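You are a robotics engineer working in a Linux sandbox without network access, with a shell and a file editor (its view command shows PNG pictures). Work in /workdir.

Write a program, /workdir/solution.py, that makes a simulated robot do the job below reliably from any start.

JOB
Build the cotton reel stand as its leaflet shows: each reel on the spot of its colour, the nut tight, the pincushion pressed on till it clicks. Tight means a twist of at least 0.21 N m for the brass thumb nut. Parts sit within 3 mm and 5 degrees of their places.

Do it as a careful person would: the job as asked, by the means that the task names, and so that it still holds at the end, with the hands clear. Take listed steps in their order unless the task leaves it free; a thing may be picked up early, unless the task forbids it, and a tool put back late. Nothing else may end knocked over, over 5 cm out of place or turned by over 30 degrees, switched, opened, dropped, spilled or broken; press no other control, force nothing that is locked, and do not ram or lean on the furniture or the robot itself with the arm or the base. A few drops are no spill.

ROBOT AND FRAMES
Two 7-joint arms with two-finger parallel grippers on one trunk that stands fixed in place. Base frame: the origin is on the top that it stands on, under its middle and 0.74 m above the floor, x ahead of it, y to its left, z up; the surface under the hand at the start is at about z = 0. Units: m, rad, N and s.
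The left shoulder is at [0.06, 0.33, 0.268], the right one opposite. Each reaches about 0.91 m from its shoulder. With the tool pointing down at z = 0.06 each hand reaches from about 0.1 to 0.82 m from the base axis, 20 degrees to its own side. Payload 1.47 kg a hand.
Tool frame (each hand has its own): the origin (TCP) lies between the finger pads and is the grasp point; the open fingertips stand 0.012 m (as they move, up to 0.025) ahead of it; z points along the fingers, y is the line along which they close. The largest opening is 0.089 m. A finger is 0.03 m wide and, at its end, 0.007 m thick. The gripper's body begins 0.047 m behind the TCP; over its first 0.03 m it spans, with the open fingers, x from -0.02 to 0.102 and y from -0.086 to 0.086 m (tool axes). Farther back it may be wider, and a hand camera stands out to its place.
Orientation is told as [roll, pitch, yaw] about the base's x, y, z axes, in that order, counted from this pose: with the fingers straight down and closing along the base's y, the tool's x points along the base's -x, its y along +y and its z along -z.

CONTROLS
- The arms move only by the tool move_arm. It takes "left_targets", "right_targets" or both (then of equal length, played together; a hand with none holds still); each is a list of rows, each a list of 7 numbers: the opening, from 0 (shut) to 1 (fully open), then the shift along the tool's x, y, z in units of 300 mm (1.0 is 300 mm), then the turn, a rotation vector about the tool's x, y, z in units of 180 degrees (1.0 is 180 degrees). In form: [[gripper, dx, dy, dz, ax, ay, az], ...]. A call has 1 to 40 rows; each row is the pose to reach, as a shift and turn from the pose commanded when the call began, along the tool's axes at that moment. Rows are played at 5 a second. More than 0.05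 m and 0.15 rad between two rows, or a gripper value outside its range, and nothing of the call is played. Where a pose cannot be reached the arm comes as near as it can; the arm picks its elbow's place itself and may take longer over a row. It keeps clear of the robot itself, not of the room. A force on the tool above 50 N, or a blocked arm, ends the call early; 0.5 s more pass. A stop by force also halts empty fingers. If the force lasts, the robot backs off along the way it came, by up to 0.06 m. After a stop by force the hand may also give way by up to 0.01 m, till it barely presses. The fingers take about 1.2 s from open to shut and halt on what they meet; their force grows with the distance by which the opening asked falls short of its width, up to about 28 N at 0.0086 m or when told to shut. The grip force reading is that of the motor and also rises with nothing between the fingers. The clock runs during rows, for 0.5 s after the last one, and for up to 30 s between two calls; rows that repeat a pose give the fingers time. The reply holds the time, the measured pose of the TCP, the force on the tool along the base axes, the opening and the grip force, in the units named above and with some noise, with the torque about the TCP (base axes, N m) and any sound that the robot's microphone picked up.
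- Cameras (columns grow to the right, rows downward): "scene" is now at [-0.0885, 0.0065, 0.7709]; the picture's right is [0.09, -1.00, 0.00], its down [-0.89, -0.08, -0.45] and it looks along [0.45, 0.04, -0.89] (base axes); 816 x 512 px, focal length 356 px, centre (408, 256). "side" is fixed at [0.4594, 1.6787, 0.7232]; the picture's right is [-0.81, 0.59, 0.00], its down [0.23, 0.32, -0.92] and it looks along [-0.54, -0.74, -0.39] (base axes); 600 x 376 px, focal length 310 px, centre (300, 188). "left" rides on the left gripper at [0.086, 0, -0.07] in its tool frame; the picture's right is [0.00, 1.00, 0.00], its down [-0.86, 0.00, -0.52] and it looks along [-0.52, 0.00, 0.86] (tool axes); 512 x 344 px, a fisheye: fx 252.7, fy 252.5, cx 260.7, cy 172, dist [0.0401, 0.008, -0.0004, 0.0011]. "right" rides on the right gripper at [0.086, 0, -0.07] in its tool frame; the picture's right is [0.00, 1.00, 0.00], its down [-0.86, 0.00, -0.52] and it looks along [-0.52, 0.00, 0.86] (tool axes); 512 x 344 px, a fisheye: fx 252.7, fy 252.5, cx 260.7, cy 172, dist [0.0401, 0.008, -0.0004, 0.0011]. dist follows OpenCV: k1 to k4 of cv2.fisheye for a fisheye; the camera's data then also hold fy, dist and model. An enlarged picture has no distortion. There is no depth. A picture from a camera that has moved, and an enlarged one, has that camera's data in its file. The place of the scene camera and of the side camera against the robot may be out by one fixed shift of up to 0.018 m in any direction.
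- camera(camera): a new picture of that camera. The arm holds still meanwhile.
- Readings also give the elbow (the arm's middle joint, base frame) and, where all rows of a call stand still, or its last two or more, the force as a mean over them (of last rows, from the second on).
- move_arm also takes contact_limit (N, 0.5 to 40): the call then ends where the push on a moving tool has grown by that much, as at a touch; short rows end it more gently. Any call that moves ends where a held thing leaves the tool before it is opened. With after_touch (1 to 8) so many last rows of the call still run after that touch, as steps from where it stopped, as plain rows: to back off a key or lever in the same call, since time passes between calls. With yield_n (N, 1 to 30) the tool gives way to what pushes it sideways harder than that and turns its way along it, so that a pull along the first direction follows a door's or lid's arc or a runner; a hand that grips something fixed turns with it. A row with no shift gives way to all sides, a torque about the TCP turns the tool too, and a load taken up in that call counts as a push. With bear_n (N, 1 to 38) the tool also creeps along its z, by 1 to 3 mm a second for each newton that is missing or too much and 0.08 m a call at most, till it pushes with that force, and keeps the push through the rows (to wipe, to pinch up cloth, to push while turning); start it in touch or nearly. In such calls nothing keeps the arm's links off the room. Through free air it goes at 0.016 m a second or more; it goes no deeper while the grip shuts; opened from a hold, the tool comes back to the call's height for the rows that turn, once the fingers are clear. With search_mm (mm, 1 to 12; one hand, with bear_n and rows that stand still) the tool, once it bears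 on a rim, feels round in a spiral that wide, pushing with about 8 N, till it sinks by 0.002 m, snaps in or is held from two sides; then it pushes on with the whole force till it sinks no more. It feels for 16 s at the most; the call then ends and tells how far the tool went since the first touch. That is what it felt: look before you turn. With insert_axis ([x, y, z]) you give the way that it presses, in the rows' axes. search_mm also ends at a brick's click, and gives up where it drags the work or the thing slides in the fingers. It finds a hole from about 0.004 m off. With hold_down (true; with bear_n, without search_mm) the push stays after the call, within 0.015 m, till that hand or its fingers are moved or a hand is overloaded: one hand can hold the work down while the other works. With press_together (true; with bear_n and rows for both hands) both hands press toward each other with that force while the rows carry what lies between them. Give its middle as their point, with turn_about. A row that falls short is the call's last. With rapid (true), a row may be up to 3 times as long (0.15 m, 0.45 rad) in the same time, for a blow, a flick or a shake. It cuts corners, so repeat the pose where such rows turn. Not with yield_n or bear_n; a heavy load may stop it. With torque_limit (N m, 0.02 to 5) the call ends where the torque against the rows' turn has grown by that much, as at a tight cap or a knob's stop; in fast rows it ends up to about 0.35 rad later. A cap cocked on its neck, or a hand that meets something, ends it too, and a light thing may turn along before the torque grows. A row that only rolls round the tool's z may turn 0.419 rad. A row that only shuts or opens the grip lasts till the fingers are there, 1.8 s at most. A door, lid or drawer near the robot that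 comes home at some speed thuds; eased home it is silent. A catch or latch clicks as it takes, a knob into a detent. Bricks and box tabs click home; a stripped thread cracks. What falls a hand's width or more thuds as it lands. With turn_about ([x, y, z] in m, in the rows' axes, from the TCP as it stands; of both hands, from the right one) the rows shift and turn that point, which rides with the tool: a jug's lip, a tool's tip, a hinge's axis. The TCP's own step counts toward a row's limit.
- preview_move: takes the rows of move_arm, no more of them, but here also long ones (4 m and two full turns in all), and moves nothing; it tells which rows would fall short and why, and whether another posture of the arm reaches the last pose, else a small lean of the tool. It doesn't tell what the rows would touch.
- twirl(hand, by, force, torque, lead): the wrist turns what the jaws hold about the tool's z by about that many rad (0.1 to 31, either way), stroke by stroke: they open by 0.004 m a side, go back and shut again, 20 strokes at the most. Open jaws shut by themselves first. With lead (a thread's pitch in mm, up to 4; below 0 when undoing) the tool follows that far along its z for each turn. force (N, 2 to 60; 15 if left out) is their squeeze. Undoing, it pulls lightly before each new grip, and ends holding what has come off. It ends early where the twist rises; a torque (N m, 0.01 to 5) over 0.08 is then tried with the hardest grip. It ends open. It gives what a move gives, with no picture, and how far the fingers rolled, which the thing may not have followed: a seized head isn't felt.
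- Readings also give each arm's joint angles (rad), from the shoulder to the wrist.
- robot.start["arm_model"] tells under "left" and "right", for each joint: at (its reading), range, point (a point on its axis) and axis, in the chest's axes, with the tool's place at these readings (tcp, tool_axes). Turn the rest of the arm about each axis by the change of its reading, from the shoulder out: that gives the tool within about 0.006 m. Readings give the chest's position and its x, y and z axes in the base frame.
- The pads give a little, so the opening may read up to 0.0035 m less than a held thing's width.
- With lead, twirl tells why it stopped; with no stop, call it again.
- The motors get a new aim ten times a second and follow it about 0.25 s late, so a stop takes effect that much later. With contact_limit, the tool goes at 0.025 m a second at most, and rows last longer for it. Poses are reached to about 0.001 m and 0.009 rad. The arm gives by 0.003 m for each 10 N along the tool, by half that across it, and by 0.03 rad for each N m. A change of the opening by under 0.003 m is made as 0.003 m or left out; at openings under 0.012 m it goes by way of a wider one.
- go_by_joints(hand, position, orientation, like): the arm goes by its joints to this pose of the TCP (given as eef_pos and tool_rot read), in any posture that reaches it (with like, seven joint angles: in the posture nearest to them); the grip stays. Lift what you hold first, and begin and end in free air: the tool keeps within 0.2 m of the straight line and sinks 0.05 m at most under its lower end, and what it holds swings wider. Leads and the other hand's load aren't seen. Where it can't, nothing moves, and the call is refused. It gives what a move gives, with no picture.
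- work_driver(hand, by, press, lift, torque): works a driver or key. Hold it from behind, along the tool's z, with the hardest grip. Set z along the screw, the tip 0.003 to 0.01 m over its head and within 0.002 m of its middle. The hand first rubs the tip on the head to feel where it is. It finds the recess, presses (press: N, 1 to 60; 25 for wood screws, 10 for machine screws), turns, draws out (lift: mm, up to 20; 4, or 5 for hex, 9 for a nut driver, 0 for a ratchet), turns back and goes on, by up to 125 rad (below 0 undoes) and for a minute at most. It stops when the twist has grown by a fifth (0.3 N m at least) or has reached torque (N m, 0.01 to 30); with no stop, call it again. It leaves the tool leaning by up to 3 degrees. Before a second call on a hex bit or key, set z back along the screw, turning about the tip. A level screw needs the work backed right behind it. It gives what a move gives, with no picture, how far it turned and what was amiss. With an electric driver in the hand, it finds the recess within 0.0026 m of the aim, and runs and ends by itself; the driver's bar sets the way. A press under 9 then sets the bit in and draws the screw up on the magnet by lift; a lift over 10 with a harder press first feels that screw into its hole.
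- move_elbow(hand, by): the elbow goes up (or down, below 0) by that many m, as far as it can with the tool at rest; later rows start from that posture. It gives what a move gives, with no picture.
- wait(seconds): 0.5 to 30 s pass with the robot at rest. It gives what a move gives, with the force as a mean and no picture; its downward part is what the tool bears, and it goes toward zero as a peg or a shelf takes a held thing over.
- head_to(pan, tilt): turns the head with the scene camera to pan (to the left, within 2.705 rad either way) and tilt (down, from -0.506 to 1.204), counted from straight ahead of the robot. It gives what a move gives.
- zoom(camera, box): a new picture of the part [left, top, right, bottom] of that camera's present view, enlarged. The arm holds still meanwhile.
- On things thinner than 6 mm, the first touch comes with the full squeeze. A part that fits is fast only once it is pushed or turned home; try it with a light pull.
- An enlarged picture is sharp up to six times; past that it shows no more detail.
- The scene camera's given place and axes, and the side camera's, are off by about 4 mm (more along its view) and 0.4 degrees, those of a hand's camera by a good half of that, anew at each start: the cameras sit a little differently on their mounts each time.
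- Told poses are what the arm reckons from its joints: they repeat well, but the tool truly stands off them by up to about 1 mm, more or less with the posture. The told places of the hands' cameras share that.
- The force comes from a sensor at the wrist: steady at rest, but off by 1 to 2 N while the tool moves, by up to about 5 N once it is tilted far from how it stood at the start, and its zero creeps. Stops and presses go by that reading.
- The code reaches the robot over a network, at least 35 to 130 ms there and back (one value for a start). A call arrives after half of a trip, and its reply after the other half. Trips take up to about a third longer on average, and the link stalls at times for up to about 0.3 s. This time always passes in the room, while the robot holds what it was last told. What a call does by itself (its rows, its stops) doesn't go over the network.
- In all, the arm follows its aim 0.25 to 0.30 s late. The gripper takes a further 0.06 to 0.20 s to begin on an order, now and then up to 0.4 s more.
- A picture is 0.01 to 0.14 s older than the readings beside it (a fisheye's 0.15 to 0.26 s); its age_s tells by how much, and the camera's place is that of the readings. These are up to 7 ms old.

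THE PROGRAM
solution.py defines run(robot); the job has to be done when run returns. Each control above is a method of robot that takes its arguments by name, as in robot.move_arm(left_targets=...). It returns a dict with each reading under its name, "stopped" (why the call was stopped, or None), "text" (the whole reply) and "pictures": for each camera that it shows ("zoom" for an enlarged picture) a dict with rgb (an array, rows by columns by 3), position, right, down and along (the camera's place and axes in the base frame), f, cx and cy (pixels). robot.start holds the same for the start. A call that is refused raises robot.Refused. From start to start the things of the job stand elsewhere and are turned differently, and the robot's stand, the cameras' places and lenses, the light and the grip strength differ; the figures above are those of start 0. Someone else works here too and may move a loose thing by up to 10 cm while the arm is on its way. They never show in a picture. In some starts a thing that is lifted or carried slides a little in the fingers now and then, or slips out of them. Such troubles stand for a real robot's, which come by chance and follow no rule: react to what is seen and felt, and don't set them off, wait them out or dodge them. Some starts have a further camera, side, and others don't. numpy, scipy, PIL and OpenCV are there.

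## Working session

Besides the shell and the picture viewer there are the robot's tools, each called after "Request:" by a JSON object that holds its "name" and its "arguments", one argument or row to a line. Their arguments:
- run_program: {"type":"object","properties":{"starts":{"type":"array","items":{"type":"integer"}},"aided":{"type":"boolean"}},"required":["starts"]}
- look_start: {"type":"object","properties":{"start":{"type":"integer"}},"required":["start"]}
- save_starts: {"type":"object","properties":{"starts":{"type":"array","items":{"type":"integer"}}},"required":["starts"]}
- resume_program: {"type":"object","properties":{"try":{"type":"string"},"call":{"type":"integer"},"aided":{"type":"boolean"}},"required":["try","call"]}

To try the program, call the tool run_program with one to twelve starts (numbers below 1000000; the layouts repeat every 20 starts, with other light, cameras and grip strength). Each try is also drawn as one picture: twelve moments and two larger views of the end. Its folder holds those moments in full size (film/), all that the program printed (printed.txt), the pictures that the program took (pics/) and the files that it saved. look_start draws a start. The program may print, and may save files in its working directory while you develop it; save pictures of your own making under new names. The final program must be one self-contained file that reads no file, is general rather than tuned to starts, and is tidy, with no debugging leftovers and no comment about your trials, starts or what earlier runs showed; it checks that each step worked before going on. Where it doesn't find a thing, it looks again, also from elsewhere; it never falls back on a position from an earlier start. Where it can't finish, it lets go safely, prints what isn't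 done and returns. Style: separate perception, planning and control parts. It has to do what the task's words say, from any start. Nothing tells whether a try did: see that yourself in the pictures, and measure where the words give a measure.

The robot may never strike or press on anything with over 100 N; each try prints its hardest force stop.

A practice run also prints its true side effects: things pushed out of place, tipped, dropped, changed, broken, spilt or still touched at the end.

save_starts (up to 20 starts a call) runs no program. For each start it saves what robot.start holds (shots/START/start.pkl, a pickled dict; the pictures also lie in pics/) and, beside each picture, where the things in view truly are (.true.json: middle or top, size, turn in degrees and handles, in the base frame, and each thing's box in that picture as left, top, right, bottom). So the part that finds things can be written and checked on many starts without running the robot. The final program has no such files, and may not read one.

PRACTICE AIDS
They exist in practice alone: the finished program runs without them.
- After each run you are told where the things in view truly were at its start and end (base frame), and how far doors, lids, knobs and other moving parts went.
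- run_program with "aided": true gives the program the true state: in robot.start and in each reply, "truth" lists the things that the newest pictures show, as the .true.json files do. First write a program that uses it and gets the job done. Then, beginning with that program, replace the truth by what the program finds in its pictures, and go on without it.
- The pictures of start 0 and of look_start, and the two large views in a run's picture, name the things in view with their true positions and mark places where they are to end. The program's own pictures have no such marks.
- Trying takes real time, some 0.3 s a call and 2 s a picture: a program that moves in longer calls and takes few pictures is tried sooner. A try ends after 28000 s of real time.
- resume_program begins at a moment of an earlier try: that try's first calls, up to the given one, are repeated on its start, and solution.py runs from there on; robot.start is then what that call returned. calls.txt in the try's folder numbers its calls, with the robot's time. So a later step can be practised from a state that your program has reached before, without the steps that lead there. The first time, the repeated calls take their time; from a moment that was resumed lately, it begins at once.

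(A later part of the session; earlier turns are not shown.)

Request:
{"name": "run_program", "arguments": {
  "starts": [70,71,72,73,86]
}}

```text
start 70: the program ran to its end; ended at 983 s after 552 calls; force stops 0; side effects: none; picture: runs/027_start70/film.png
truly, at the start (base frame, m): reel stand base middle [0.288, -0.318, 0.09], turned -128.0 degrees; red cotton reel middle [0.464, -0.307, 0.023], turned -142.0 degrees; orange cotton reel middle [0.482, -0.075, 0.023], turned 123.0 degrees; yellow cotton reel middle [0.339, -0.051, 0.023], turned 108.0 degrees; green cotton reel middle [0.312, -0.16, 0.023], turned 91.0 degrees; blue cotton reel middle [0.541, 0.011, 0.023], turned 162.0 degrees; purple cotton reel middle [0.246, -0.116, 0.023], turned -144.0 degrees; small white cotton reel middle [0.127, -0.46, 0.016], turned 66.0 degrees; small black cotton reel middle [0.371, -0.65, 0.016], turned -148.0 degrees; small pink cotton reel middle [0.552, -0.604, 0.016], turned 170.0 degrees; turned column middle [0.447, 0.003, 0.04], turned 44.0 degrees; upper tier middle [0.363, -0.539, 0.022], turned -138.0 degrees; brass thumb nut middle [0.246, -0.629, 0.007], turned 34.0 degrees; pincushion middle [0.475, -0.664, 0.019], turned -74.0 degrees; red peg middle [0.458, 0.23, 0.065], turned 90.0 degrees; red peg middle [0.401, 0.23, 0.065], turned 90.0 degrees
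truly, at the end (base frame, m): reel stand base middle [0.289, -0.318, 0.09], turned -128.0 degrees; red cotton reel middle [0.25, -0.369, 0.049], turned 52.0 degrees; orange cotton reel middle [0.313, -0.378, 0.049], turned 113.0 degrees; yellow cotton reel middle [0.353, -0.327, 0.049], turned 53.0 degrees; green cotton reel middle [0.329, -0.268, 0.049], turned -38.0 degrees; blue cotton reel middle [0.265, -0.259, 0.049], turned 142.0 degrees; purple cotton reel middle [0.225, -0.31, 0.049], turned -170.0 degrees; small white cotton reel middle [0.283, -0.356, 0.13], turned 80.0 degrees; small black cotton reel middle [0.323, -0.304, 0.13], turned -173.0 degrees; small pink cotton reel middle [0.26, -0.296, 0.13], turned -143.0 degrees; turned column middle [0.289, -0.318, 0.066], turned 52.0 degrees; upper tier middle [0.289, -0.318, 0.128], turned -128.0 degrees; brass thumb nut middle [0.289, -0.318, 0.157], turned 23.0 degrees; pincushion middle [0.289, -0.318, 0.188], turned -74.0 degrees
Trying again: the right arm was stopped: stopped in row 8 (right hand): the held thing left the tool; the commanded pose is now the measured one.
The stand is built.

start 71: the program ran to its end; ended at 875 s after 504 calls; force stops 0; side effects: none; picture: runs/027_start71/film.png
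truly, at the start (base frame, m): reel stand base middle [0.378, -0.107, 0.09], turned 179.0 degrees; red cotton reel middle [0.389, 0.248, 0.023], turned 83.0 degrees; orange cotton reel middle [0.184, 0.093, 0.023], turned -168.0 degrees; yellow cotton reel middle [0.233, -0.016, 0.023], turned -142.0 degrees; green cotton reel middle [0.107, 0.065, 0.023], turned 148.0 degrees; blue cotton reel middle [0.457, 0.15, 0.023], turned -15.0 degrees; purple cotton reel middle [0.348, 0.125, 0.023], turned 50.0 degrees; small white cotton reel middle [0.213, -0.16, 0.016], turned -60.0 degrees; small black cotton reel middle [0.275, -0.231, 0.016], turned -15.0 degrees; small pink cotton reel middle [0.12, -0.219, 0.016], turned -175.0 degrees; turned column middle [0.48, 0.229, 0.04], turned 166.0 degrees; upper tier middle [0.399, -0.334, 0.022], turned -108.0 degrees; brass thumb nut middle [0.148, -0.473, 0.007], turned -65.0 degrees; pincushion middle [0.25, -0.441, 0.019], turned -68.0 degrees; reel stand leaflet middle [0.613, -0.163, 0.133], turned -92.0 degrees
truly, at the end (base frame, m): reel stand base middle [0.378, -0.106, 0.09], turned 179.0 degrees; red cotton reel middle [0.314, -0.104, 0.049], turned 141.0 degrees; orange cotton reel middle [0.346, -0.16, 0.049], turned -77.0 degrees; yellow cotton reel middle [0.41, -0.162, 0.049], turned -84.0 degrees; green cotton reel middle [0.442, -0.107, 0.049], turned 27.0 degrees; blue cotton reel middle [0.411, -0.051, 0.049], turned -18.0 degrees; purple cotton reel middle [0.347, -0.049, 0.049], turned 51.0 degrees; small white cotton reel middle [0.346, -0.122, 0.13], turned -130.0 degrees; small black cotton reel middle [0.41, -0.125, 0.13], turned 38.0 degrees; small pink cotton reel middle [0.381, -0.068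, 0.13], turned 166.0 degrees; turned column middle [0.378, -0.106, 0.066], turned 173.0 degrees; upper tier middle [0.379, -0.106, 0.128], turned 177.0 degrees; brass thumb nut middle [0.378, -0.106, 0.157], turned 14.0 degrees; pincushion middle [0.378, -0.106, 0.188], turned -23.0 degrees; red peg middle [0.401, 0.44, 0.065], turned 90.0 degrees
The stand is built.

start 72: the program ran to its end; ended at 903 s after 527 calls; force stops 0; side effects: none; picture: runs/027_start72/film.png
truly, at the start (base frame, m): reel stand base middle [0.224, 0.025, 0.09], turned 93.0 degrees; red cotton reel middle [0.227, 0.256, 0.023], turned -143.0 degrees; orange cotton reel middle [0.432, 0.357, 0.023], turned -13.0 degrees; yellow cotton reel middle [0.306, 0.218, 0.023], turned 50.0 degrees; green cotton reel middle [0.29, 0.324, 0.023], turned -159.0 degrees; blue cotton reel middle [0.421, 0.019, 0.023], turned -66.0 degrees; purple cotton reel middle [0.16, 0.175, 0.023], turned 75.0 degrees; small white cotton reel middle [0.455, -0.074, 0.016], turned 61.0 degrees; small black cotton reel middle [0.412, -0.179, 0.016], turned 21.0 degrees; small pink cotton reel middle [0.362, -0.111, 0.016], turned 29.0 degrees; turned column middle [0.374, 0.373, 0.04], turned -91.0 degrees; upper tier middle [0.183, -0.229, 0.022], turned -8.0 degrees; brass thumb nut middle [0.403, -0.311, 0.007], turned -84.0 degrees; pincushion middle [0.342, -0.244, 0.019], turned -85.0 degrees; reel stand leaflet middle [0.624, 0.074, 0.133], turned -90.0 degrees
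truly, at the end (base frame, m): reel stand base middle [0.224, 0.025, 0.09], turned 93.0 degrees; red cotton reel middle [0.221, 0.09, 0.049], turned -55.0 degrees; orange cotton reel middle [0.167, 0.055, 0.049], turned 73.0 degrees; yellow cotton reel middle [0.17, -0.009, 0.049], turned 138.0 degrees; green cotton reel middle [0.228, -0.038, 0.049], turned 157.0 degrees; blue cotton reel middle [0.281, -0.003, 0.049], turned 23.0 degrees; purple cotton reel middle [0.278, 0.06, 0.049], turned -128.0 degrees; small white cotton reel middle [0.203, 0.057, 0.13], turned 104.0 degrees; small black cotton reel middle [0.208, -0.008, 0.13], turned -157.0 degrees; small pink cotton reel middle [0.261, 0.028, 0.13], turned 22.0 degrees; turned column middle [0.225, 0.025, 0.066], turned -88.0 degrees; upper tier middle [0.224, 0.025, 0.128], turned 93.0 degrees; brass thumb nut middle [0.224, 0.025, 0.157], turned -51.0 degrees; pincushion middle [0.224, 0.025, 0.188], turned -70.0 degrees; red peg middle [0.401, 0.58, 0.065], turned 90.0 degrees
Trying again: the thumb nut is not where it was.
The stand is built.

start 73: the program ran to its end; ended at 798 s after 442 calls; force stops 0; side effects: none; picture: runs/027_start73/film.png
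truly, at the start (base frame, m): reel stand base middle [0.379, -0.034, 0.09], turned -97.0 degrees; red cotton reel middle [0.357, 0.348, 0.023], turned 9.0 degrees; orange cotton reel middle [0.312, 0.218, 0.023], turned -16.0 degrees; yellow cotton reel middle [0.494, 0.282, 0.023], turned -85.0 degrees; green cotton reel middle [0.314, 0.149, 0.023], turned -22.0 degrees; blue cotton reel middle [0.402, 0.288, 0.023], turned -54.0 degrees; purple cotton reel middle [0.206, -0.053, 0.023], turned 127.0 degrees; small white cotton reel middle [0.448, -0.196, 0.016], turned -145.0 degrees; small black cotton reel middle [0.177, 0.064, 0.016], turned 99.0 degrees; small pink cotton reel middle [0.456, 0.096, 0.016], turned -70.0 degrees; turned column middle [0.264, 0.352, 0.04], turned 167.0 degrees; upper tier middle [0.332, -0.216, 0.022], turned -79.0 degrees; brass thumb nut middle [0.214, -0.125, 0.007], turned 141.0 degrees; pincushion middle [0.537, -0.27, 0.019], turned -58.0 degrees; reel stand leaflet middle [0.604, 0.002, 0.133], turned -90.0 degrees
truly, at the end (base frame, m): reel stand base middle [0.379, -0.034, 0.09], turned -97.0 degrees; red cotton reel middle [0.371, -0.099, 0.049], turned 161.0 degrees; orange cotton reel middle [0.429, -0.073, 0.049], turned 113.0 degrees; yellow cotton reel middle [0.437, -0.009, 0.049], turned -120.0 degrees; green cotton reel middle [0.386, 0.029, 0.049], turned -7.0 degrees; blue cotton reel middle [0.328, 0.004, 0.049], turned 18.0 degrees; purple cotton reel middle [0.319, -0.06, 0.049], turned 68.0 degrees; small white cotton reel middle [0.392, -0.068, 0.13], turned -98.0 degrees; small black cotton reel middle [0.4, -0.006, 0.13], turned -13.0 degrees; small pink cotton reel middle [0.341, -0.03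, 0.13], turned -84.0 degrees; turned column middle [0.378, -0.034, 0.066], turned 135.0 degrees; upper tier middle [0.378, -0.034, 0.128], turned -97.0 degrees; brass thumb nut middle [0.379, -0.034, 0.157], turned 144.0 degrees; pincushion middle [0.379, -0.034, 0.188], turned -60.0 degrees; red peg middle [0.401, 0.58, 0.065], turned 90.0 degrees
The stand is built.

start 86: the program ran to its end; ended at 915 s after 481 calls; force stops 0; side effects: none; picture: runs/027_start86/film.png
truly, at the start (base frame, m): reel stand base middle [0.193, 0.007, 0.09], turned -35.0 degrees; red cotton reel middle [0.246, 0.361, 0.023], turned 172.0 degrees; orange cotton reel middle [0.361, 0.364, 0.023], turned -83.0 degrees; yellow cotton reel middle [0.413, 0.179, 0.023], turned 22.0 degrees; green cotton reel middle [0.301, 0.213, 0.023], turned -66.0 degrees; blue cotton reel middle [0.393, 0.309, 0.023], turned -80.0 degrees; purple cotton reel middle [0.237, 0.236, 0.023], turned -153.0 degrees; small white cotton reel middle [0.396, -0.348, 0.016], turned -97.0 degrees; small black cotton reel middle [0.348, 0.082, 0.016], turned 111.0 degrees; small pink cotton reel middle [0.434, -0.412, 0.016], turned 64.0 degrees; turned column middle [0.483, 0.093, 0.04], turned -119.0 degrees; upper tier middle [0.444, -0.142, 0.022], turned 11.0 degrees; brass thumb nut middle [0.433, 0.033, 0.007], turned 99.0 degrees; pincushion middle [0.231, -0.255, 0.019], turned 137.0 degrees; reel stand leaflet middle [0.629, 0.186, 0.133], turned -91.0 degrees
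truly, at the end (base frame, m): reel stand base middle [0.193, 0.007, 0.09], turned -35.0 degrees; red cotton reel middle [0.245, -0.03, 0.049], turned 125.0 degrees; orange cotton reel middle [0.251, 0.033, 0.049], turned -111.0 degrees; yellow cotton reel middle [0.199, 0.071, 0.049], turned 38.0 degrees; green cotton reel middle [0.141, 0.044, 0.049], turned -23.0 degrees; blue cotton reel middle [0.135, -0.02, 0.049], turned -107.0 degrees; purple cotton reel middle [0.187, -0.057, 0.049], turned 116.0 degrees; small white cotton reel middle [0.23, 0.003, 0.13], turned 55.0 degrees; small black cotton reel middle [0.177, 0.04, 0.13], turned 143.0 degrees; small pink cotton reel middle [0.171, -0.024, 0.13], turned 38.0 degrees; turned column middle [0.193, 0.007, 0.066], turned -118.0 degrees; upper tier middle [0.192, 0.007, 0.128], turned -35.0 degrees; brass thumb nut middle [0.193, 0.007, 0.157], turned 54.0 degrees; pincushion middle [0.193, 0.007, 0.188], turned 139.0 degrees; red peg middle [0.401, 0.58, 0.065], turned 90.0 degrees
The stand is built.
```

View /workdir/runs/027_start70/film.png

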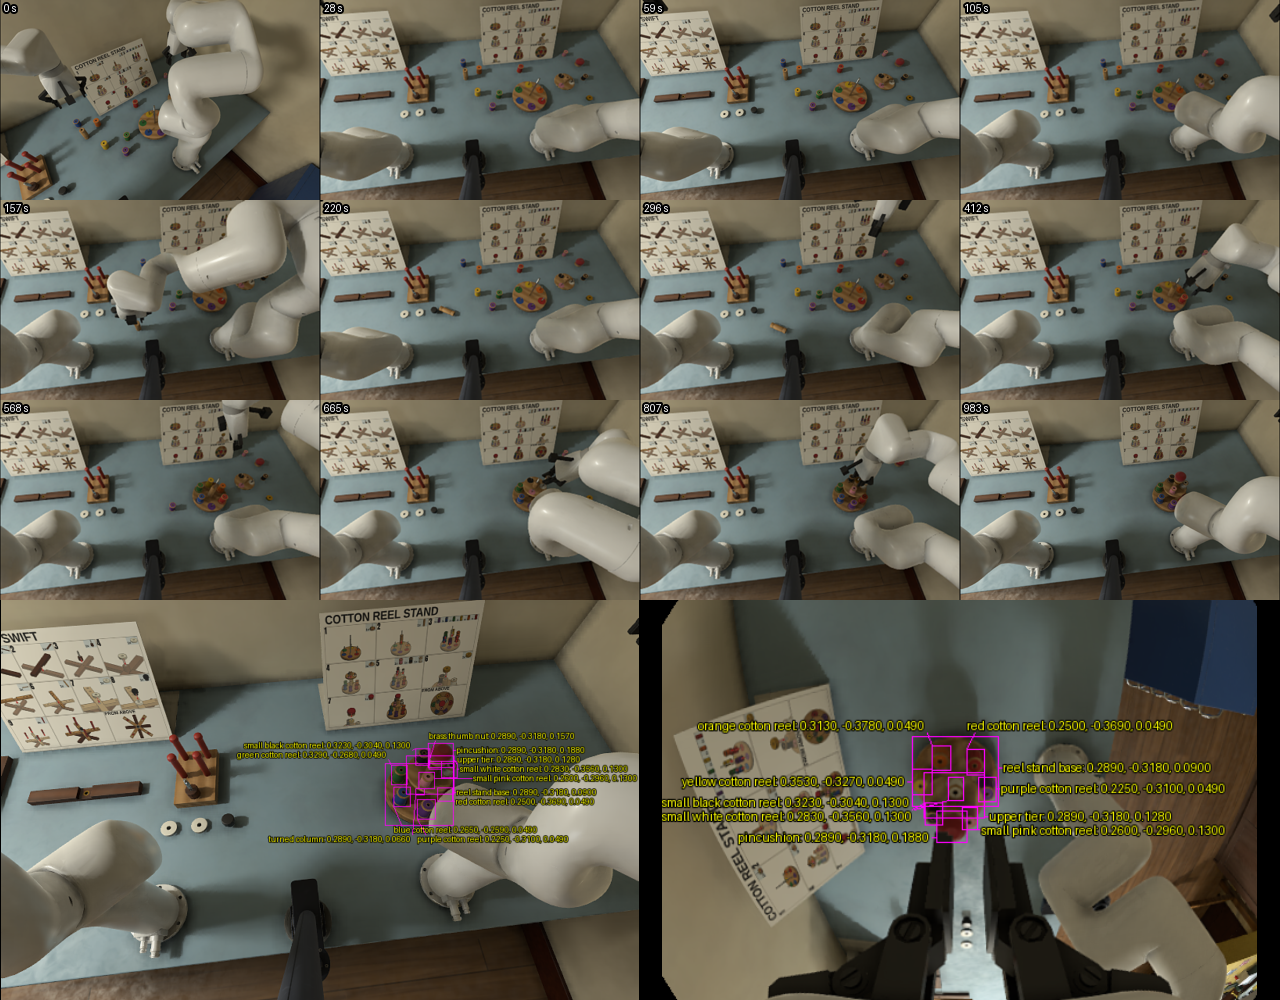

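```bash
cd /workdir && for r in 027_start70 027_start72 027_start86; do echo == $r; ls runs/$r; grep -n "MISHAP\|== \|PREVIEW" runs/$r/trace.txt | cut -c1-200; done
```

```text
== 027_start70
calls.txt
film
film.png
looks.pkl
pics
printed.txt
solution.py
trace.txt
2:[ 52   83.5] == sweep small white reel
4:[ 64  102.7] == mount column
8:[ 77  122.2] == aside column
13:[108  163.1] == aside column
19:[138  201.5] !! MISHAP the right arm was stopped: stopped in row 8 (right hand): the held thing left the tool; the commanded pose is now the measured one
20:[145  210.8] == mount column
21:[145  210.8] == search ['column']
25:[179  283.2] == aside column
36:[233  374.0] == mount red reel
44:[260  417.0] == mount orange reel
52:[284  450.2] == mount yellow reel
60:[309  485.4] == mount green reel
68:[336  521.9] == mount blue reel
76:[360  561.1] == mount purple reel
84:[390  601.5] == mount upper tier
94:[412  637.1] == mount small white reel
102:[439  675.0] == mount small black reel
110:[459  700.3] == mount small pink reel
118:[480  727.8] == mount thumb nut
138:[519  938.5] == mount pincushion
== 027_start72
calls.txt
film
film.png
looks.pkl
pics
printed.txt
solution.py
trace.txt
4:[ 72  106.7] == mount column
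12:[104  161.0] == mount red reel
20:[141  217.6] == mount orange reel
28:[170  254.0] == mount yellow reel
36:[198  291.5] == mount green reel
44:[227  331.7] == mount blue reel
52:[251  365.7] == mount purple reel
60:[284  414.2] == mount upper tier
68:[320  465.1] == mount small white reel
76:[347  500.8] == mount small black reel
84:[368  533.1] == mount small pink reel
92:[395  566.9] == mount thumb nut
94:[402  575.2] !! MISHAP the thumb nut is not where it was
95:[406  581.6] == mount thumb nut
96:[406  581.6] == search ['thumb nut']
122:[482  843.9] == mount pincushion
== 027_start86
calls.txt
film
film.png
looks.pkl
pics
printed.txt
solution.py
trace.txt
4:[ 72  107.2] == mount column
12:[104  159.8] == mount red reel
20:[128  194.7] == mount orange reel
28:[152  227.5] == mount yellow reel
36:[182  266.2] == mount green reel
44:[211  305.7] == mount blue reel
45:[211  305.7] == aside blue reel
57:[260  410.9] == mount purple reel
65:[281  452.6] == mount upper tier
73:[306  497.4] == mount small white reel
81:[330  532.0] == mount small black reel
89:[360  570.8] == mount small pink reel
97:[384  604.0] == mount thumb nut
115:[440  851.0] == mount pincushion
```

```bash
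cd /workdir && cat src/30_control.py
```

```text
# ======================================================================================
# Control
# ======================================================================================

MOST_ROWS = 40
SETTLE_ROWS = 2                                 # a picture is up to 0.26 s old
SCENE_ZOOM = 2.5


class Mishap(Exception):
    """A step went wrong in a way that a new attempt may mend."""


class Link:
    """The robot, with its latest readings."""

    def __init__(self, robot):
        self.robot = robot
        self.readings = dict(robot.start)
        self.heard_click = False

    def call(self, control, **arguments):
        try:
            reply = getattr(self.robot, control)(**arguments)
        except self.robot.Refused as refusal:
            raise Mishap(f"{control} was refused: {refusal}") from refusal
        if control != "preview_move":
            self.readings.update(reply)
            self.heard_click |= bool(re.search(r"heard:.*(snap|click)", reply["text"]))
        return reply

    def picture(self, camera, box=None):
        if box is None:
            return self.call("camera", camera=camera)["pictures"][camera]
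        return self.call("zoom", camera=camera, box=[int(v) for v in box])["pictures"]["zoom"]


class Head:
    """The scene camera."""

    def __init__(self, link):
        self.link = link
        self.gains = white_balance(link.robot.start["pictures"]["scene"]["rgb"])
        self.shift = np.zeros(3)                # how far its told place is out

    def aim(self, pan):
        self.link.call("head_to", pan=pan, tilt=1.1)

    def look(self):
        return self.view_of(self.link.picture("scene"))

    def look_closely(self, points):
        """The whole picture, made sharper round the points by four enlarged pictures."""
        whole = self.link.picture("scene")
        camera = self.view_of(whole).camera
        size = np.array(camera.size)
        pixels = np.clip(camera.project(points), 0, size)
        low, high = pixels.min(0), pixels.max(0)
        tile = np.minimum(size * ((high - low) / size).max() * 0.51, size)
        mosaic = dict(whole, **{key: whole[key] * SCENE_ZOOM for key in ("f", "cx", "cy")})
        canvas = cv2.resize(whole["rgb"], None, fx=SCENE_ZOOM, fy=SCENE_ZOOM)
        for corner in itertools.product(*zip(low, high - tile)):
            corner = np.clip(corner, 0, size - tile)
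            part = self.link.picture("scene", [*corner, *(corner + tile)])
            scale = mosaic["f"] / part["f"]
            warp = [[scale, 0, mosaic["cx"] - 0.5 - scale * (part["cx"] - 0.5)],
                    [0, scale, mosaic["cy"] - 0.5 - scale * (part["cy"] - 0.5)]]
            cv2.warpAffine(part["rgb"], np.array(warp), canvas.shape[1::-1], canvas,
                           borderMode=cv2.BORDER_TRANSPARENT)
        return dict(mosaic, rgb=canvas)

    def view_of(self, picture):
        return View(dict(picture, position=np.add(picture["position"], self.shift)), self.gains)


class Arm:
    """One arm with its fingers and its camera."""

    def __init__(self, link, side):
        self.link, self.side = link, side
        start = link.robot.start
        self.chain = Chain(start["arm_model"][side], start["chest position"])
        self.lens = start["pictures"][side]
        self.gains = white_balance(self.lens["rgb"])
        self.mount_error = np.zeros(6)
        self.calibrated = False                 # only then does it aim well enough for a pin
        self.pose = self.measured_pose          # as commanded: rows count from here
        self.width = min(self.opening, FULL_OPENING)
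        self.held = None                        # the part in the fingers, in the tool's frame
        self.refused = []                       # targets that the robot would not go to
        self.trail = []                         # the stretches it has come by since its rest

    def reading(self, name):
        return np.array(self.link.readings[f"{self.side}_{name}"])

    @property
    def measured_pose(self):
        rotation = Rotation.from_euler("xyz", self.reading("tool_rot")).as_matrix()
        return Frame(self.reading("eef_pos"), rotation @ TOOL_DOWN)

    @property
    def opening(self):
        return float(self.reading("opening"))

    @property
    def posture(self):
        return self.chain.posture(self.reading("joint angles"))

    def _rows(self, poses):
        rows, previous = [], np.zeros(3)
        for pose in map(self.pose.inverse().carry, poses):
            spin = rotation_vector(pose.axes)
            if np.linalg.norm(spin - previous) > np.pi:         # more than half a turn
                spin = spin * (1 - 2 * np.pi / np.linalg.norm(spin))
            previous = spin
            rows.append([self.width / FULL_OPENING, *(pose.origin / 0.3), *(spin / np.pi)])
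        return {f"{self.side}_targets": np.array(rows).tolist()}

    def can_follow(self, poses):
        """Asks the robot whether it would reach all of the poses."""
        stride = -(-len(poses) // MOST_ROWS)
        reply = self.link.call("preview_move", **self._rows(poses[::-stride][::-1]))
        return f"{self.side} hand would fall short" not in reply["text"]

    def play(self, poses, **limits):
        """Plays one call's rows and keeps track of the commanded pose."""
        start, goal = self.pose, poses[-1]
        reply = self.link.call("move_arm", **self._rows(poses), **limits)
        self.pose, measured = goal, self.measured_pose
        if "row's line" in reply["text"]:
            way = goal.origin - start.origin
            self.pose = goal.shifted(way * ((measured.origin - goal.origin) @ way)
                                     / max(way @ way, 1e-12))
        distance, angle = self.pose.gap_to(measured)
        if "measured one" in reply["text"] or distance > 0.004 or angle > 0.025:
            self.pose = measured
        return reply

    def travel(self, poses):
        """Follows the poses through free air and comes to rest."""
        poses = poses + poses[-1:] * SETTLE_ROWS
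        for first in range(0, len(poses), MOST_ROWS):
            reply = self.play(poses[first:first + MOST_ROWS])
            if reply["stopped"]:
                raise Mishap(f"the {self.side} arm was stopped: {reply['stopped']}")
        if self.measured_pose.gap_to(poses[-1])[0] > 0.004:
            raise Mishap(f"the {self.side} arm fell short")

    def follow(self, way):
        """Takes the steps of a way as far as the robot agrees; tells whether it got there."""
        for kind, leg in itertools.groupby(way.steps, type):
            leg = list(leg)
            descent = line(way.above, way.target) if leg[-1] is way.steps[-1] else []
            if kind is not Posture and self.can_follow(leg + descent):
                start = self.pose
                self.travel(leg)
                self.trail.append([start] + leg)
            elif kind is not Posture or not self.take_posture(leg[-1]):
                self.refused.append(way.target)
                return False
        return True

    def back_out(self):
        """Goes back along the last stretch that it came by."""
        poses = self.trail.pop()[::-1]
        self.travel(line(self.pose, poses[0]) + poses[1:])

    def rise(self, height):
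        self.travel(line(self.pose, self.pose.shifted(UP * height)))

    def feel_towards(self, goal, force, step=0.012):
        """Goes straight and slowly to the goal, or till the push has grown by the force."""
        return self.play(line(self.pose, goal, step)[:MOST_ROWS], contact_limit=force)

    def feel_round(self):
        """Bears down on a rim and feels round it till the held part sinks."""
        down = (-self.pose.axes[2]).tolist()
        reply = self.play([self.pose] * 3, bear_n=8, search_mm=3, insert_axis=down)
        self.pose = self.measured_pose
        return reply

    def set_width(self, width):
        """Opens the fingers to a width; 0 grips."""
        self.width = min(width, FULL_OPENING)
        self.play([self.pose])

    def holds(self, held):
        """Whether the fingers stand as far apart as a part in them is wide.

        A part that was taken askew may have turned square.
        """
        shape = held.shape
        least = shape.grip_width if is_square(held) else min(shape.grip_width, shape.height)
        return least - 0.006 < self.opening < gripped_width(held) + 0.003

    def let_go(self, clearance):
        self.set_width(open_width(self.held, clearance))
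        self.held = None

    def take_posture(self, posture):
        """Moves the elbow while the tool stays where it is; tells whether the robot agreed."""
        orientation = Rotation.from_matrix(self.pose.axes @ TOOL_DOWN).as_euler("xyz")
        try:
            self.link.call("go_by_joints", hand=self.side, position=self.pose.origin.tolist(),
                           orientation=orientation.tolist(), like=posture.joints.tolist())
        except Mishap:
            return False
        return True

    def screw_down(self, torque):
        """Turns a nut along its thread; tells whether it came to take the torque."""
        for _ in range(8):
            stopped = self.link.call("twirl", hand=self.side, by=9.0, torque=torque,
                                     lead=THREAD_PITCH_MM)["stopped"]
            self.pose, self.width = self.measured_pose, min(self.opening, FULL_OPENING)
            if stopped:
                return "torque asked" in stopped
        return False

    def look(self, points):
        """An enlarged picture of the hand's camera that holds the points, as far as it can."""
        local = self.measured_pose.carry(HAND_CAMERA).inverse().point(points)
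        local[:, 2] = np.maximum(local[:, 2], 0.01)
        lens, size = self.lens, np.array(self.lens["rgb"].shape[1::-1])
        matrix = np.array([[lens["f"], 0, lens["cx"]], [0, lens["fy"], lens["cy"]], [0, 0, 1]])
        pixels = cv2.fisheye.distortPoints((local[:, :2] / local[:, 2:])[None], matrix,
                                           np.array(lens["dist"], float))[0]
        low, high = np.clip([pixels.min(0), pixels.max(0)], 0, size)
        side = np.clip((high - low).max(), 90, size.min())
        corner = np.clip((low + high - side) / 2, 0, size - side)
        picture = self.link.picture(self.side, [*corner, *(corner + side)])
        return View(picture, self.gains, self.mount_error, self.opening)
```

```bash
cd /workdir && cat src/40_task.py
```

```text
# ======================================================================================
# The job
# ======================================================================================

ATTEMPTS = 7
RELAYS = 5                                      # moves that may be needed to get at one part
REFUSALS = 8                                    # ways that are offered to the robot in a row
PARKED, LOOKOUT = (0.7, 0.48), (-0.35, 0.55)    # how far out and how high an idle arm is
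EASY_REACH, BUILDING_REACH = 0.35, 0.58         # from the shoulder to the stand
STAND_SURROUND = 0.2                            # within this, the stand may hem a part in
TOUCH_FORCE, SLIDE_FORCE = 8.0, 10.0
PRESS_FORCES = (22.0, 30.0, 38.0)
PUSH_WIDTH = 0.013                              # the fingertips straddle the rod
HEIGHT_TOLERANCE, TWIST_TOLERANCE = 0.003, 0.04
REEL_PLAY = 0.04                                # a reel turns this far before the tier follows
NUT_TORQUE = 0.32


class Unfinished(Exception):
    """The job can't be taken any further."""


def to_seat(world, arm, held):
    return seatings(held, world.seat(held.shape)) if arm.calibrated else []


class Job:
    """Builds the stand step by step. Between two steps both arms are parked."""

    def __init__(self, robot):
        self.link = Link(robot)
        self.head = Head(self.link)
        self.arms = [Arm(self.link, side) for side in ("left", "right")]
        self.world = World()
        self.tight = self.pressed = False

    def build(self):
        self.look_round()
        for shape in LOOSE_PARTS:
            self.persist(self.clear_ahead, shape)
        for shape in LOOSE_PARTS:
            self.persist(self.mount, shape)
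            if shape in (TIER, NUT):
                self.persist(self.square_tier)
            if shape is NUT:
                self.persist(self.tighten)
        self.persist(self.press_home)

    def undone(self):
        left = [f"the {shape.name} is not in its place" for shape in self.world.loose()]
        return (left + ["the nut is not tight"] * (not self.tight)
                + ["the pincushion is not pressed on"] * (not self.pressed))

    def persist(self, step, *arguments):
        """Repeats a step till it works."""
        for arm in self.arms:
            arm.refused.clear()
        for _ in range(ATTEMPTS):
            try:
                return step(*arguments)
            except Mishap as mishap:
                print(f"Trying again: {mishap}.")
                self.withdraw()
        raise Unfinished(f"{ATTEMPTS} attempts at one step failed")

    # ---- Getting about ---------------------------------------------------------------

    def other(self, arm):
        return self.arms[1 - self.arms.index(arm)]

    def arms_by_ease(self):
        """The arms, from the one that has the stand most easily in reach."""
        base = self.world.parts[BASE].origin
        return sorted(self.arms, key=lambda arm: abs(arm.chain.reach(base) - EASY_REACH))

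    def builders(self):
        return [arm for arm in self.arms_by_ease() if arm.calibrated]

    def obstacles(self, arm, without=None, world=None):
        return Obstacles.of(world or self.world, arm.chain, self.other(arm).posture,
                            arm.held.shape if arm.held else without, arm.refused)

    def planner(self, arm):
        width = open_width(arm.held, RELEASE_CLEARANCE) if arm.held else arm.opening
        return Planner(arm.chain, self.obstacles(arm), width, arm.held)

    def go(self, arm, targets):
        """Takes the arm to above the best of the targets; returns the way, or None."""
        for _ in range(REFUSALS):
            way = next(self.planner(arm).ways(arm.posture, arm.pose, targets), None)
            if way is None or arm.follow(way):
                return way
        return None

    def rest(self, arm, place=PARKED):
        targets = rest_poses(arm.chain, *place)
        while not (any(arm.pose.is_near(t.pose) for t in targets) or self.go(arm, targets)):
            if not arm.trail:
                raise Mishap(f"the {arm.side} arm has no way to its rest")
            arm.back_out()
        arm.trail.clear()
        level = self.planner(arm).level_elbow(arm.posture)
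        if level and abs(arm.posture.joints[2]) > 0.15:
            arm.take_posture(level)

    def rest_both(self, place=PARKED):
        """Parks both arms, first the one whose hand is lower."""
        for arm in sorted(self.arms, key=lambda arm: arm.pose.origin[2]):
            self.rest(arm, place)

    def withdraw(self):
        """After a mishap, takes the hands up and away from whatever they were at."""
        for arm in self.arms:
            try:
                if arm.held and not arm.holds(arm.held):
                    self.world.note_drop(arm.pose.carry(arm.held).resting_on(0.0))
                    arm.held = None
                if not arm.held and arm.width == 0:
                    arm.set_width(arm.opening + 2 * RELEASE_CLEARANCE)
                if arm.pose.origin[2] < 0.22:
                    arm.rise(min(0.22 - arm.pose.origin[2], LOOK_RISE))
                if not arm.held:
                    self.rest(arm)
            except Mishap as mishap:
                print(f"While withdrawing: {mishap}.")

    # ---- Finding things --------------------------------------------------------------

    def look_round(self):
        """Learns the room, finds every part and calibrates the cameras."""
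        self.persist(self.find_room)
        self.persist(self.find_base)
        for arm in self.arms:
            self.persist(self.calibrate, arm)
        self.persist(self.align_head)
        self.persist(self.rest_both)
        for shape in LOOSE_PARTS:
            if shape not in self.world.parts:
                self.persist(self.sweep, shape)

    def find_room(self):
        for pan in (-0.12, -0.35, 0.1):
            self.head.aim(pan)
            self.world.read_room(self.head.look())
            if self.world.walls:
                return
        raise Unfinished("the ends of the table can't be seen")

    def survey(self):
        """A sharp picture of the table from the head, with the arms out of its way."""
        self.rest_both(LOOKOUT)
        self.world.read_room(self.head.look())
        right = max(self.world.walls[1], -0.75)
        return self.head.look_closely(np.array([(x, y, 0.0) for x in (0.0, 0.68)
                                                for y in (right, 0.6)]))

    def find_base(self):
        self.world.read_table(self.head.view_of(self.survey()))
        if BASE not in self.world.parts:
            self.sweep(BASE)

    def align_head(self):
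        """Corrects the told place of the head's camera by the base, and reads the table anew."""
        picture, base = self.survey(), self.world.parts[BASE]
        view = self.head.view_of(picture)
        for seen, score in sightings(view, resting_poses(BASE)):
            shift = base.origin - fit_resting(view, seen, loose_height=True).body.origin
            if score > SEEN and np.linalg.norm(shift) < 0.03:
                self.head.shift = shift
        self.world.read_table(self.head.view_of(picture))

    def calibrate(self, arm):
        """Finds how the hand's camera sits on its mount, from views of the bare base.

        An arm that is too far from the base for that only hands parts over.
        """
        self.find_lost()
        far = arm.chain.reach(self.world.parts[BASE].origin) > BUILDING_REACH
        if far and arm is not self.arms_by_ease()[0]:
            return
        self.rest(self.other(arm))
        views, fits = [], []
        for quarter in range(4):
            base = self.world.parts[BASE]
            if not self.go(arm, calibration_viewpoints(arm.chain, base, quarter)):
                continue
            view = arm.look(ball(base.middle, 1.25 * BASE.radius))
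            if self.world.spot(view, [BASE]):
                views.append(view)
                fits.append(fit_resting(view, self.world.parts[BASE], loose_height=True))
        if len(views) < 2:
            self.world.lost.add(BASE)
            raise Mishap(f"the {arm.side} hand did not see the base twice")
        mount_error, base, miss = calibrate(views, fits)
        if miss > 0.0005:
            raise Mishap(f"the {arm.side} hand's views of the base disagree")
        arm.mount_error, arm.calibrated = mount_error, True
        self.world.note(base)

    def find_lost(self):
        """Looks for parts that have gone from their places: from the head, then with the hands.

        Any other part that does not show upright may have been knocked over.
        """
        world = self.world
        if world.lost:
            world.fallen |= world.lost
            view, wanted = self.head.view_of(self.survey()), {*world.lost, *world.loose()}
            unseen = wanted - world.spot(view, wanted)
            if unseen - world.fallen:
                world.fallen |= unseen
                world.spot(view, wanted)
            while world.lost:
                self.sweep(next(iter(world.lost)))
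            self.rest_both()

    def sweep(self, shape):
        """Looks over the table with the hands, first where the arms hide it from the head."""
        near = [arm.chain.shoulder * [1.5, 1.4, 0.0] for arm in self.arms]
        if shape in self.world.parts:
            near = [self.world.parts[shape].origin]
        for point in search_points(self.world, near):
            for arm in sorted(self.arms, key=lambda arm: arm.chain.reach(point)):
                self.rest(self.other(arm))
                if self.go(arm, viewpoints(point, YAWS[::2], 0.3, 0.13)):
                    view = arm.look(ball(point, 0.3))
                    if shape in self.world.spot(view, {shape, *self.world.loose()}):
                        return self.rest(arm)
                    break
        raise Unfinished(f"the {shape.name} can't be found")

    # ---- Taking a part ---------------------------------------------------------------

    def holder(self):
        return next((arm for arm in self.arms if arm.held), None)

    def plan_fetch(self, world, shape, destinations):
        """The best way to a part from which an arm can go on to destinations(arm, held).

        Returns the arm and its way, or None.
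        """
        body = world.parts[shape]
        obstacles = {arm: self.obstacles(arm, shape, world) for arm in self.arms}
        options = itertools.product((FINGER_CLEARANCE, RELEASE_CLEARANCE), grasps(body))
        for clearance, group in options:
            ways = {arm: way_to_fetch(arm.chain, obstacles[arm], arm.posture, body, group,
                                      clearance, partial(destinations, arm)) for arm in self.arms}
            if any(ways.values()):
                return min((item for item in ways.items() if item[1]), key=lambda i: i[1].cost)
        return None

    def fetch(self, shape, destinations):
        """Takes a part with an arm that can go on to destinations(arm, held); None if none can."""
        for _ in range(REFUSALS):
            plan = self.plan_fetch(self.world, shape, destinations)
            if plan is None:
                return None
            arm, way = plan
            arm.set_width(way.opening)
            if arm.follow(way):
                self.grasp(arm, self.world.parts[shape], way.target)
                return arm
            self.rest(arm)
        raise Mishap(f"the robot refused every way to the {shape.name}")

    def grasp(self, arm, expected, planned):
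        """From above a part, looks at it, goes down and grips it."""
        shape, world = expected.shape, self.world
        if shape not in world.spot(arm.look(ball(expected.middle, 0.12)), world.loose()):
            world.lost.add(shape)
            raise Mishap(f"the {shape.name} is not where it was")
        body = world.parts[shape]
        if abs(body.axes[2, 2] - expected.axes[2, 2]) > 0.5:
            raise Mishap(f"the {shape.name} rests another way up than it seemed")
        target = min(itertools.chain(*grasps(body)), key=lambda pose: sum(pose.gap_to(planned)))
        planner = Planner(arm.chain, self.obstacles(arm, shape), arm.width)
        if not target.is_near(planned, 0.02, 0.2) or planner.crowding(target, 0.001) == np.inf:
            raise Mishap(f"things round the {shape.name} have moved")
        arm.travel(line(arm.pose, target.shifted(UP * 0.055)))
        if arm.feel_towards(target, TOUCH_FORCE)["stopped"]:
            raise Mishap(f"the fingers met something beside the {shape.name}")
        self.measure_between_fingers(arm, body)
        arm.set_width(0.0)
        if not arm.holds(in_hand(target, body)):
            raise Mishap(f"the fingers did not close on the {shape.name}")
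        arm.held = self.measure_between_fingers(arm, body)
        arm.rise(LOOK_RISE)

    def measure_between_fingers(self, arm, body):
        view = arm.look(ball(body.middle, 1.5 * max(body.shape.radius, body.shape.height / 2)))
        fit = fit_resting(view, body, self.world.nearer_than(body, view.camera.position))
        if fit.support < GLIMPSED or not fit.body.is_near(body, 0.007):
            raise Mishap(f"the {body.shape.name} is not between the fingers")
        return in_hand(view.tool, fit.body)

    def carry(self, shape, destinations):
        """Takes a part to above one of destinations(arm, held); returns the way, or None."""
        arm = self.holder() or self.fetch(shape, destinations)
        return arm and self.go(arm, destinations(arm, arm.held))

    def move_aside(self, shape):
        """Puts a part on a free spot, upright if that can be done; tells whether it could."""
        world = self.world
        spots = free_spots(shape, world, self.obstacles(self.arms_by_ease()[0]),
                           [arm.chain for arm in self.arms])
        for lean in (0.0,) if world.parts[shape].upright else (0.0, *shape.leans):
            way = self.carry(shape, lambda _, held: set_downs(held, spots, lean))
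            if way:
                arm = self.holder()
                arm.travel(line(arm.pose, way.target.shifted(UP * 0.03)))
                arm.feel_towards(way.target.shifted(UP * -0.003), TOUCH_FORCE / 2)
                world.note(arm.pose.carry(arm.held).resting_on(0.0))
                arm.let_go(FINGER_CLEARANCE)
                arm.rise(LOOK_RISE)
                self.rest(arm)
                return True
        return False

    def make_room(self, shape):
        """Moves a part to where it is easier to take, or else a part that is in its way."""
        self.find_lost()
        arm = self.holder()
        shapes = [arm.held.shape] if arm else [shape, *self.world.neighbours(shape)]
        if not any(map(self.move_aside, shapes)):
            if not arm:
                self.world.lost.add(shape)
            raise Mishap(f"the {shapes[0].name} can't be moved")

    def will_be_hemmed_in(self, shape):
        """Whether the stand, built up to this part's turn, will leave no way to take it."""
        future = self.world.at_turn_of(shape)
        apart = np.linalg.norm(future.parts[shape].origin - future.parts[BASE].origin)
        return apart < STAND_SURROUND and not self.plan_fetch(future, shape,
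                                                              partial(to_seat, future))

    def clear_ahead(self, shape):
        """Moves a part away from the stand while that is still possible."""
        for _ in range(RELAYS):
            self.find_lost()
            if self.holder() or self.will_be_hemmed_in(shape):
                self.make_room(shape)
            else:
                break

    # ---- Putting a part in its place -------------------------------------------------

    def bring(self, shape):
        """Takes a part to above its pin, if need be by way of free spots; returns the way."""
        for _ in range(RELAYS):
            arm = self.holder()
            hands_fit = arm is None or arm.held.shape is shape
            way = hands_fit and self.carry(shape, partial(to_seat, self.world))
            if way:
                return way
            self.make_room(shape)
        raise Mishap(f"neither arm can bring the {shape.name} to its place")

    def mount(self, shape):
        """Puts a part on its pin, unless it has slipped on to it, and checks that it is there."""
        world = self.world
        if shape in world.mounted:
            return self.rest_both()
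        if shape in world.lost and BASE not in world.lost:
            aside = np.linalg.norm((world.parts[shape].origin - world.seat(shape).origin)[:2])
            if aside < 0.02 and self.is_in_place(self.builders()[0], shape):
                return self.rest_both()
        self.find_lost()
        way, arm = self.bring(shape), self.holder()
        self.link.heard_click = False
        self.slide_down(arm, self.line_up(arm, way))
        arm.let_go(RELEASE_CLEARANCE)
        world.note_drop(world.seat(shape))
        arm.rise(LOOK_RISE if shape is not COLUMN else 0.11)
        if not self.is_in_place(arm, shape):
            raise Mishap(f"the {shape.name} is not in its place")
        return self.rest_both()

    def line_up(self, arm, way):
        """Over the pin, measures both the stand and the held part; returns where to let go."""
        shape, world = arm.held.shape, self.world
        if not arm.holds(arm.held):
            raise Mishap(f"the {shape.name} slipped out of the fingers")
        foot = way.target.carry(arm.held).origin[2]
        view = arm.look(np.vstack([world.parts[HOST[shape]].rim_points(),
                                   arm.pose.carry(arm.held).rim_points()]))
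        fit = fit_held(view, arm.held)
        if fit.support > TRACKED and not view.tool.carry(arm.held).is_near(fit.body, 0.001, 0.03):
            arm.held = in_hand(view.tool, fit.body)
        self.track(view, HOST[shape], view.tool.carry(arm.held))
        goal = seating(arm.held, world.seat(shape).at_height(foot), way.target.yaw)
        arm.travel(line(arm.pose, goal.shifted(UP * (entry_height(shape) + 0.005 - foot))))
        return goal

    def track(self, view, host, cover=None):
        """Makes sure that the stand is where it was, and measures it anew."""
        if not self.world.track(view, host, cover):
            if not self.world.spot(view, [BASE]):
                self.world.lost.add(BASE)
            raise Mishap("the stand is not where it was")

    def slide_down(self, arm, goal):
        """Lowers the held part on its pin and feels for the way where it catches.

        A part that wedges well down its pin is left to slide the rest once it is let go.
        """
        shape = arm.held.shape
        threaded = min(entry_height(shape) - 0.015, landing_height(shape) + 0.035)
        low_enough = max(threaded, goal.carry(arm.held).origin[2] + HEIGHT_TOLERANCE)
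        for _ in range(4):
            arm.feel_towards(goal, SLIDE_FORCE)
            if not arm.holds(arm.held):
                raise Mishap(f"the {shape.name} slipped out of the fingers")
            if arm.measured_pose.carry(arm.held).origin[2] < low_enough:
                return
            arm.feel_round()
            goal = arm.pose.at_height(goal.origin[2])
        raise Mishap(f"the {shape.name} does not slide down")

    def inspect(self, arm, shape, height):
        """A part on its pin, seen from several sides till it shows at this height; or None."""
        world, body = self.world, None
        seat = world.seat(shape)
        points = np.vstack([world.parts[HOST[shape]].rim_points(), seat.rim_points()])
        overhead = shape is not COLUMN and np.linalg.norm(arm.pose.origin - seat.origin) < 0.15
        for third in range(-1 if overhead else 0, 3):
            if third < 0 or self.go(arm, inspection_viewpoints(seat, third)):
                view = arm.look(points)
                seen = world.confirm(view, shape, height)
                if not seen and world.track(view, HOST[shape], world.seat(shape)):
                    seen = world.confirm(view, shape, height)
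                body = seen or body
                if body and body.origin[2] < height + HEIGHT_TOLERANCE:
                    break
        return body

    def is_in_place(self, arm, shape):
        """Checks in pictures that a part sits on its pin; one that hangs high gets a push."""
        world = self.world
        height = landing_height(shape)
        body = self.inspect(arm, shape, height)
        if body and body.origin[2] > height + HEIGHT_TOLERANCE:
            self.push_on(self.stand_over(body, PUSH_WIDTH), body, SLIDE_FORCE)
            raise Mishap(f"the {shape.name} hung on its pin")
        if body:
            world.mounted.add(shape)
            world.note(body.at_height(height))
        return body is not None

    # ---- Fastening -------------------------------------------------------------------

    def stand_over(self, body, width, grip=None):
        """Brings a hand, opened this wide, right over a part on the stand; returns the arm.

        From there the pads can go straight down to the z of a grip, if one is given.
        """
        shape = body.shape
        height = max(body.origin[2] + shape.height, entry_height(shape)) + 0.035
        for arm in self.builders():
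            self.rest(self.other(arm))
            arm.set_width(width)
            end = self.world.seat(shape).at_height(grip or height).origin
            if self.go(arm, [Target(tool_pose(end, yaw), 0.0, height - end[2]) for yaw in YAWS]):
                self.track(arm.look(self.world.parts[HOST[shape]].rim_points()), HOST[shape])
                top = self.world.seat(shape).at_height(height - 0.01).origin
                arm.travel([tool_pose(top, arm.pose.yaw)])
                return arm
        raise Mishap(f"neither arm can stand over the {shape.name}")

    def push_on(self, arm, body, force):
        """Pushes on a part's top with the fingertips, and lifts them off again."""
        start = arm.pose
        touching = start.at_height(body.origin[2] + body.shape.height + FINGER_TIP)
        arm.travel(line(start, touching.shifted(UP * 0.005)))
        arm.feel_towards(touching.shifted(UP * -0.015), force, step=0.002)
        arm.travel(line(arm.pose, start))

    def grip_on_stand(self, body):
        """Brings a hand's open fingers round a part on the stand; returns the arm."""
        shape, grip = body.shape, body.origin[2] + body.shape.grip_height
        arm = self.stand_over(body, shape.grip_width + 2 * RELEASE_CLEARANCE, grip)
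        if arm.feel_towards(arm.pose.at_height(grip + PAD[2]), TOUCH_FORCE)["stopped"]:
            raise Mishap(f"the fingers met something beside the {shape.name}")
        return arm

    def square_tier(self):
        """Turns the tier, by its hub or by a reel, till its spots line up with the base's."""
        world = self.world
        self.find_lost()
        if abs(world.tier_twist()) < TWIST_TOLERANCE:
            return
        handle = next(iter(world.riders(TIER)), world.parts[TIER])
        arm = self.grip_on_stand(handle)
        twist, pivot = world.tier_twist(), world.seat(TIER).origin
        play = np.sign(twist) * REEL_PLAY * (handle.shape is not TIER)
        arm.set_width(0.0)
        arm.travel(line(arm.pose, arm.pose.turned(turn(UP * -(twist + play)), pivot)))
        arm.set_width(handle.shape.grip_width + 2 * RELEASE_CLEARANCE)
        world.note(world.parts[TIER].turned(turn(UP * -twist), pivot))
        arm.rise(0.06)
        self.track(arm.look(world.parts[TIER].rim_points()), TIER)
        if abs(world.tier_twist()) > TWIST_TOLERANCE:
            raise Mishap("the upper tier is still turned")
        self.rest(arm)

    def press_home(self):
        """Presses the pincushion on till it clicks."""
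        self.find_lost()
        cushion = self.world.parts[CUSHION]
        arm = self.stand_over(cushion, PUSH_WIDTH)
        for force in PRESS_FORCES:
            if not self.link.heard_click:
                self.push_on(arm, cushion, force)
        if not self.link.heard_click:
            raise Mishap("the pincushion did not click")
        self.pressed = True
        self.rest(arm)

    def tighten(self):
        """Runs the nut down its thread till it takes the torque."""
        world = self.world
        self.find_lost()
        arm = self.grip_on_stand(world.parts[NUT])
        took_torque = arm.screw_down(NUT_TORQUE)
        arm.rise(0.06)
        nut = self.inspect(arm, NUT, ON_THE_ROD[NUT])
        if nut:
            world.note(nut.at_height(max(nut.origin[2], ON_THE_ROD[NUT])))
        if not (took_torque and nut and nut.origin[2] < ON_THE_ROD[NUT] + HEIGHT_TOLERANCE):
            raise Mishap("the nut is not tight yet")
        self.tight = True
        self.rest(arm)

    def let_go_safely(self):
        """Stands whatever is held on the table and takes the hands away."""
        arm = self.holder()
        try:
            if arm:
                self.make_room(arm.held.shape)
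        except Mishap as mishap:
            print(f"Could not set the part down: {mishap}.")
        self.withdraw()


def run(robot):
    job = Job(robot)
    try:
        job.build()
    except Unfinished as reason:
        job.let_go_safely()
        print(f"Stopped because {reason}. Not done: {'; '.join(job.undone())}.")
    else:
        print("The stand is built.")
```

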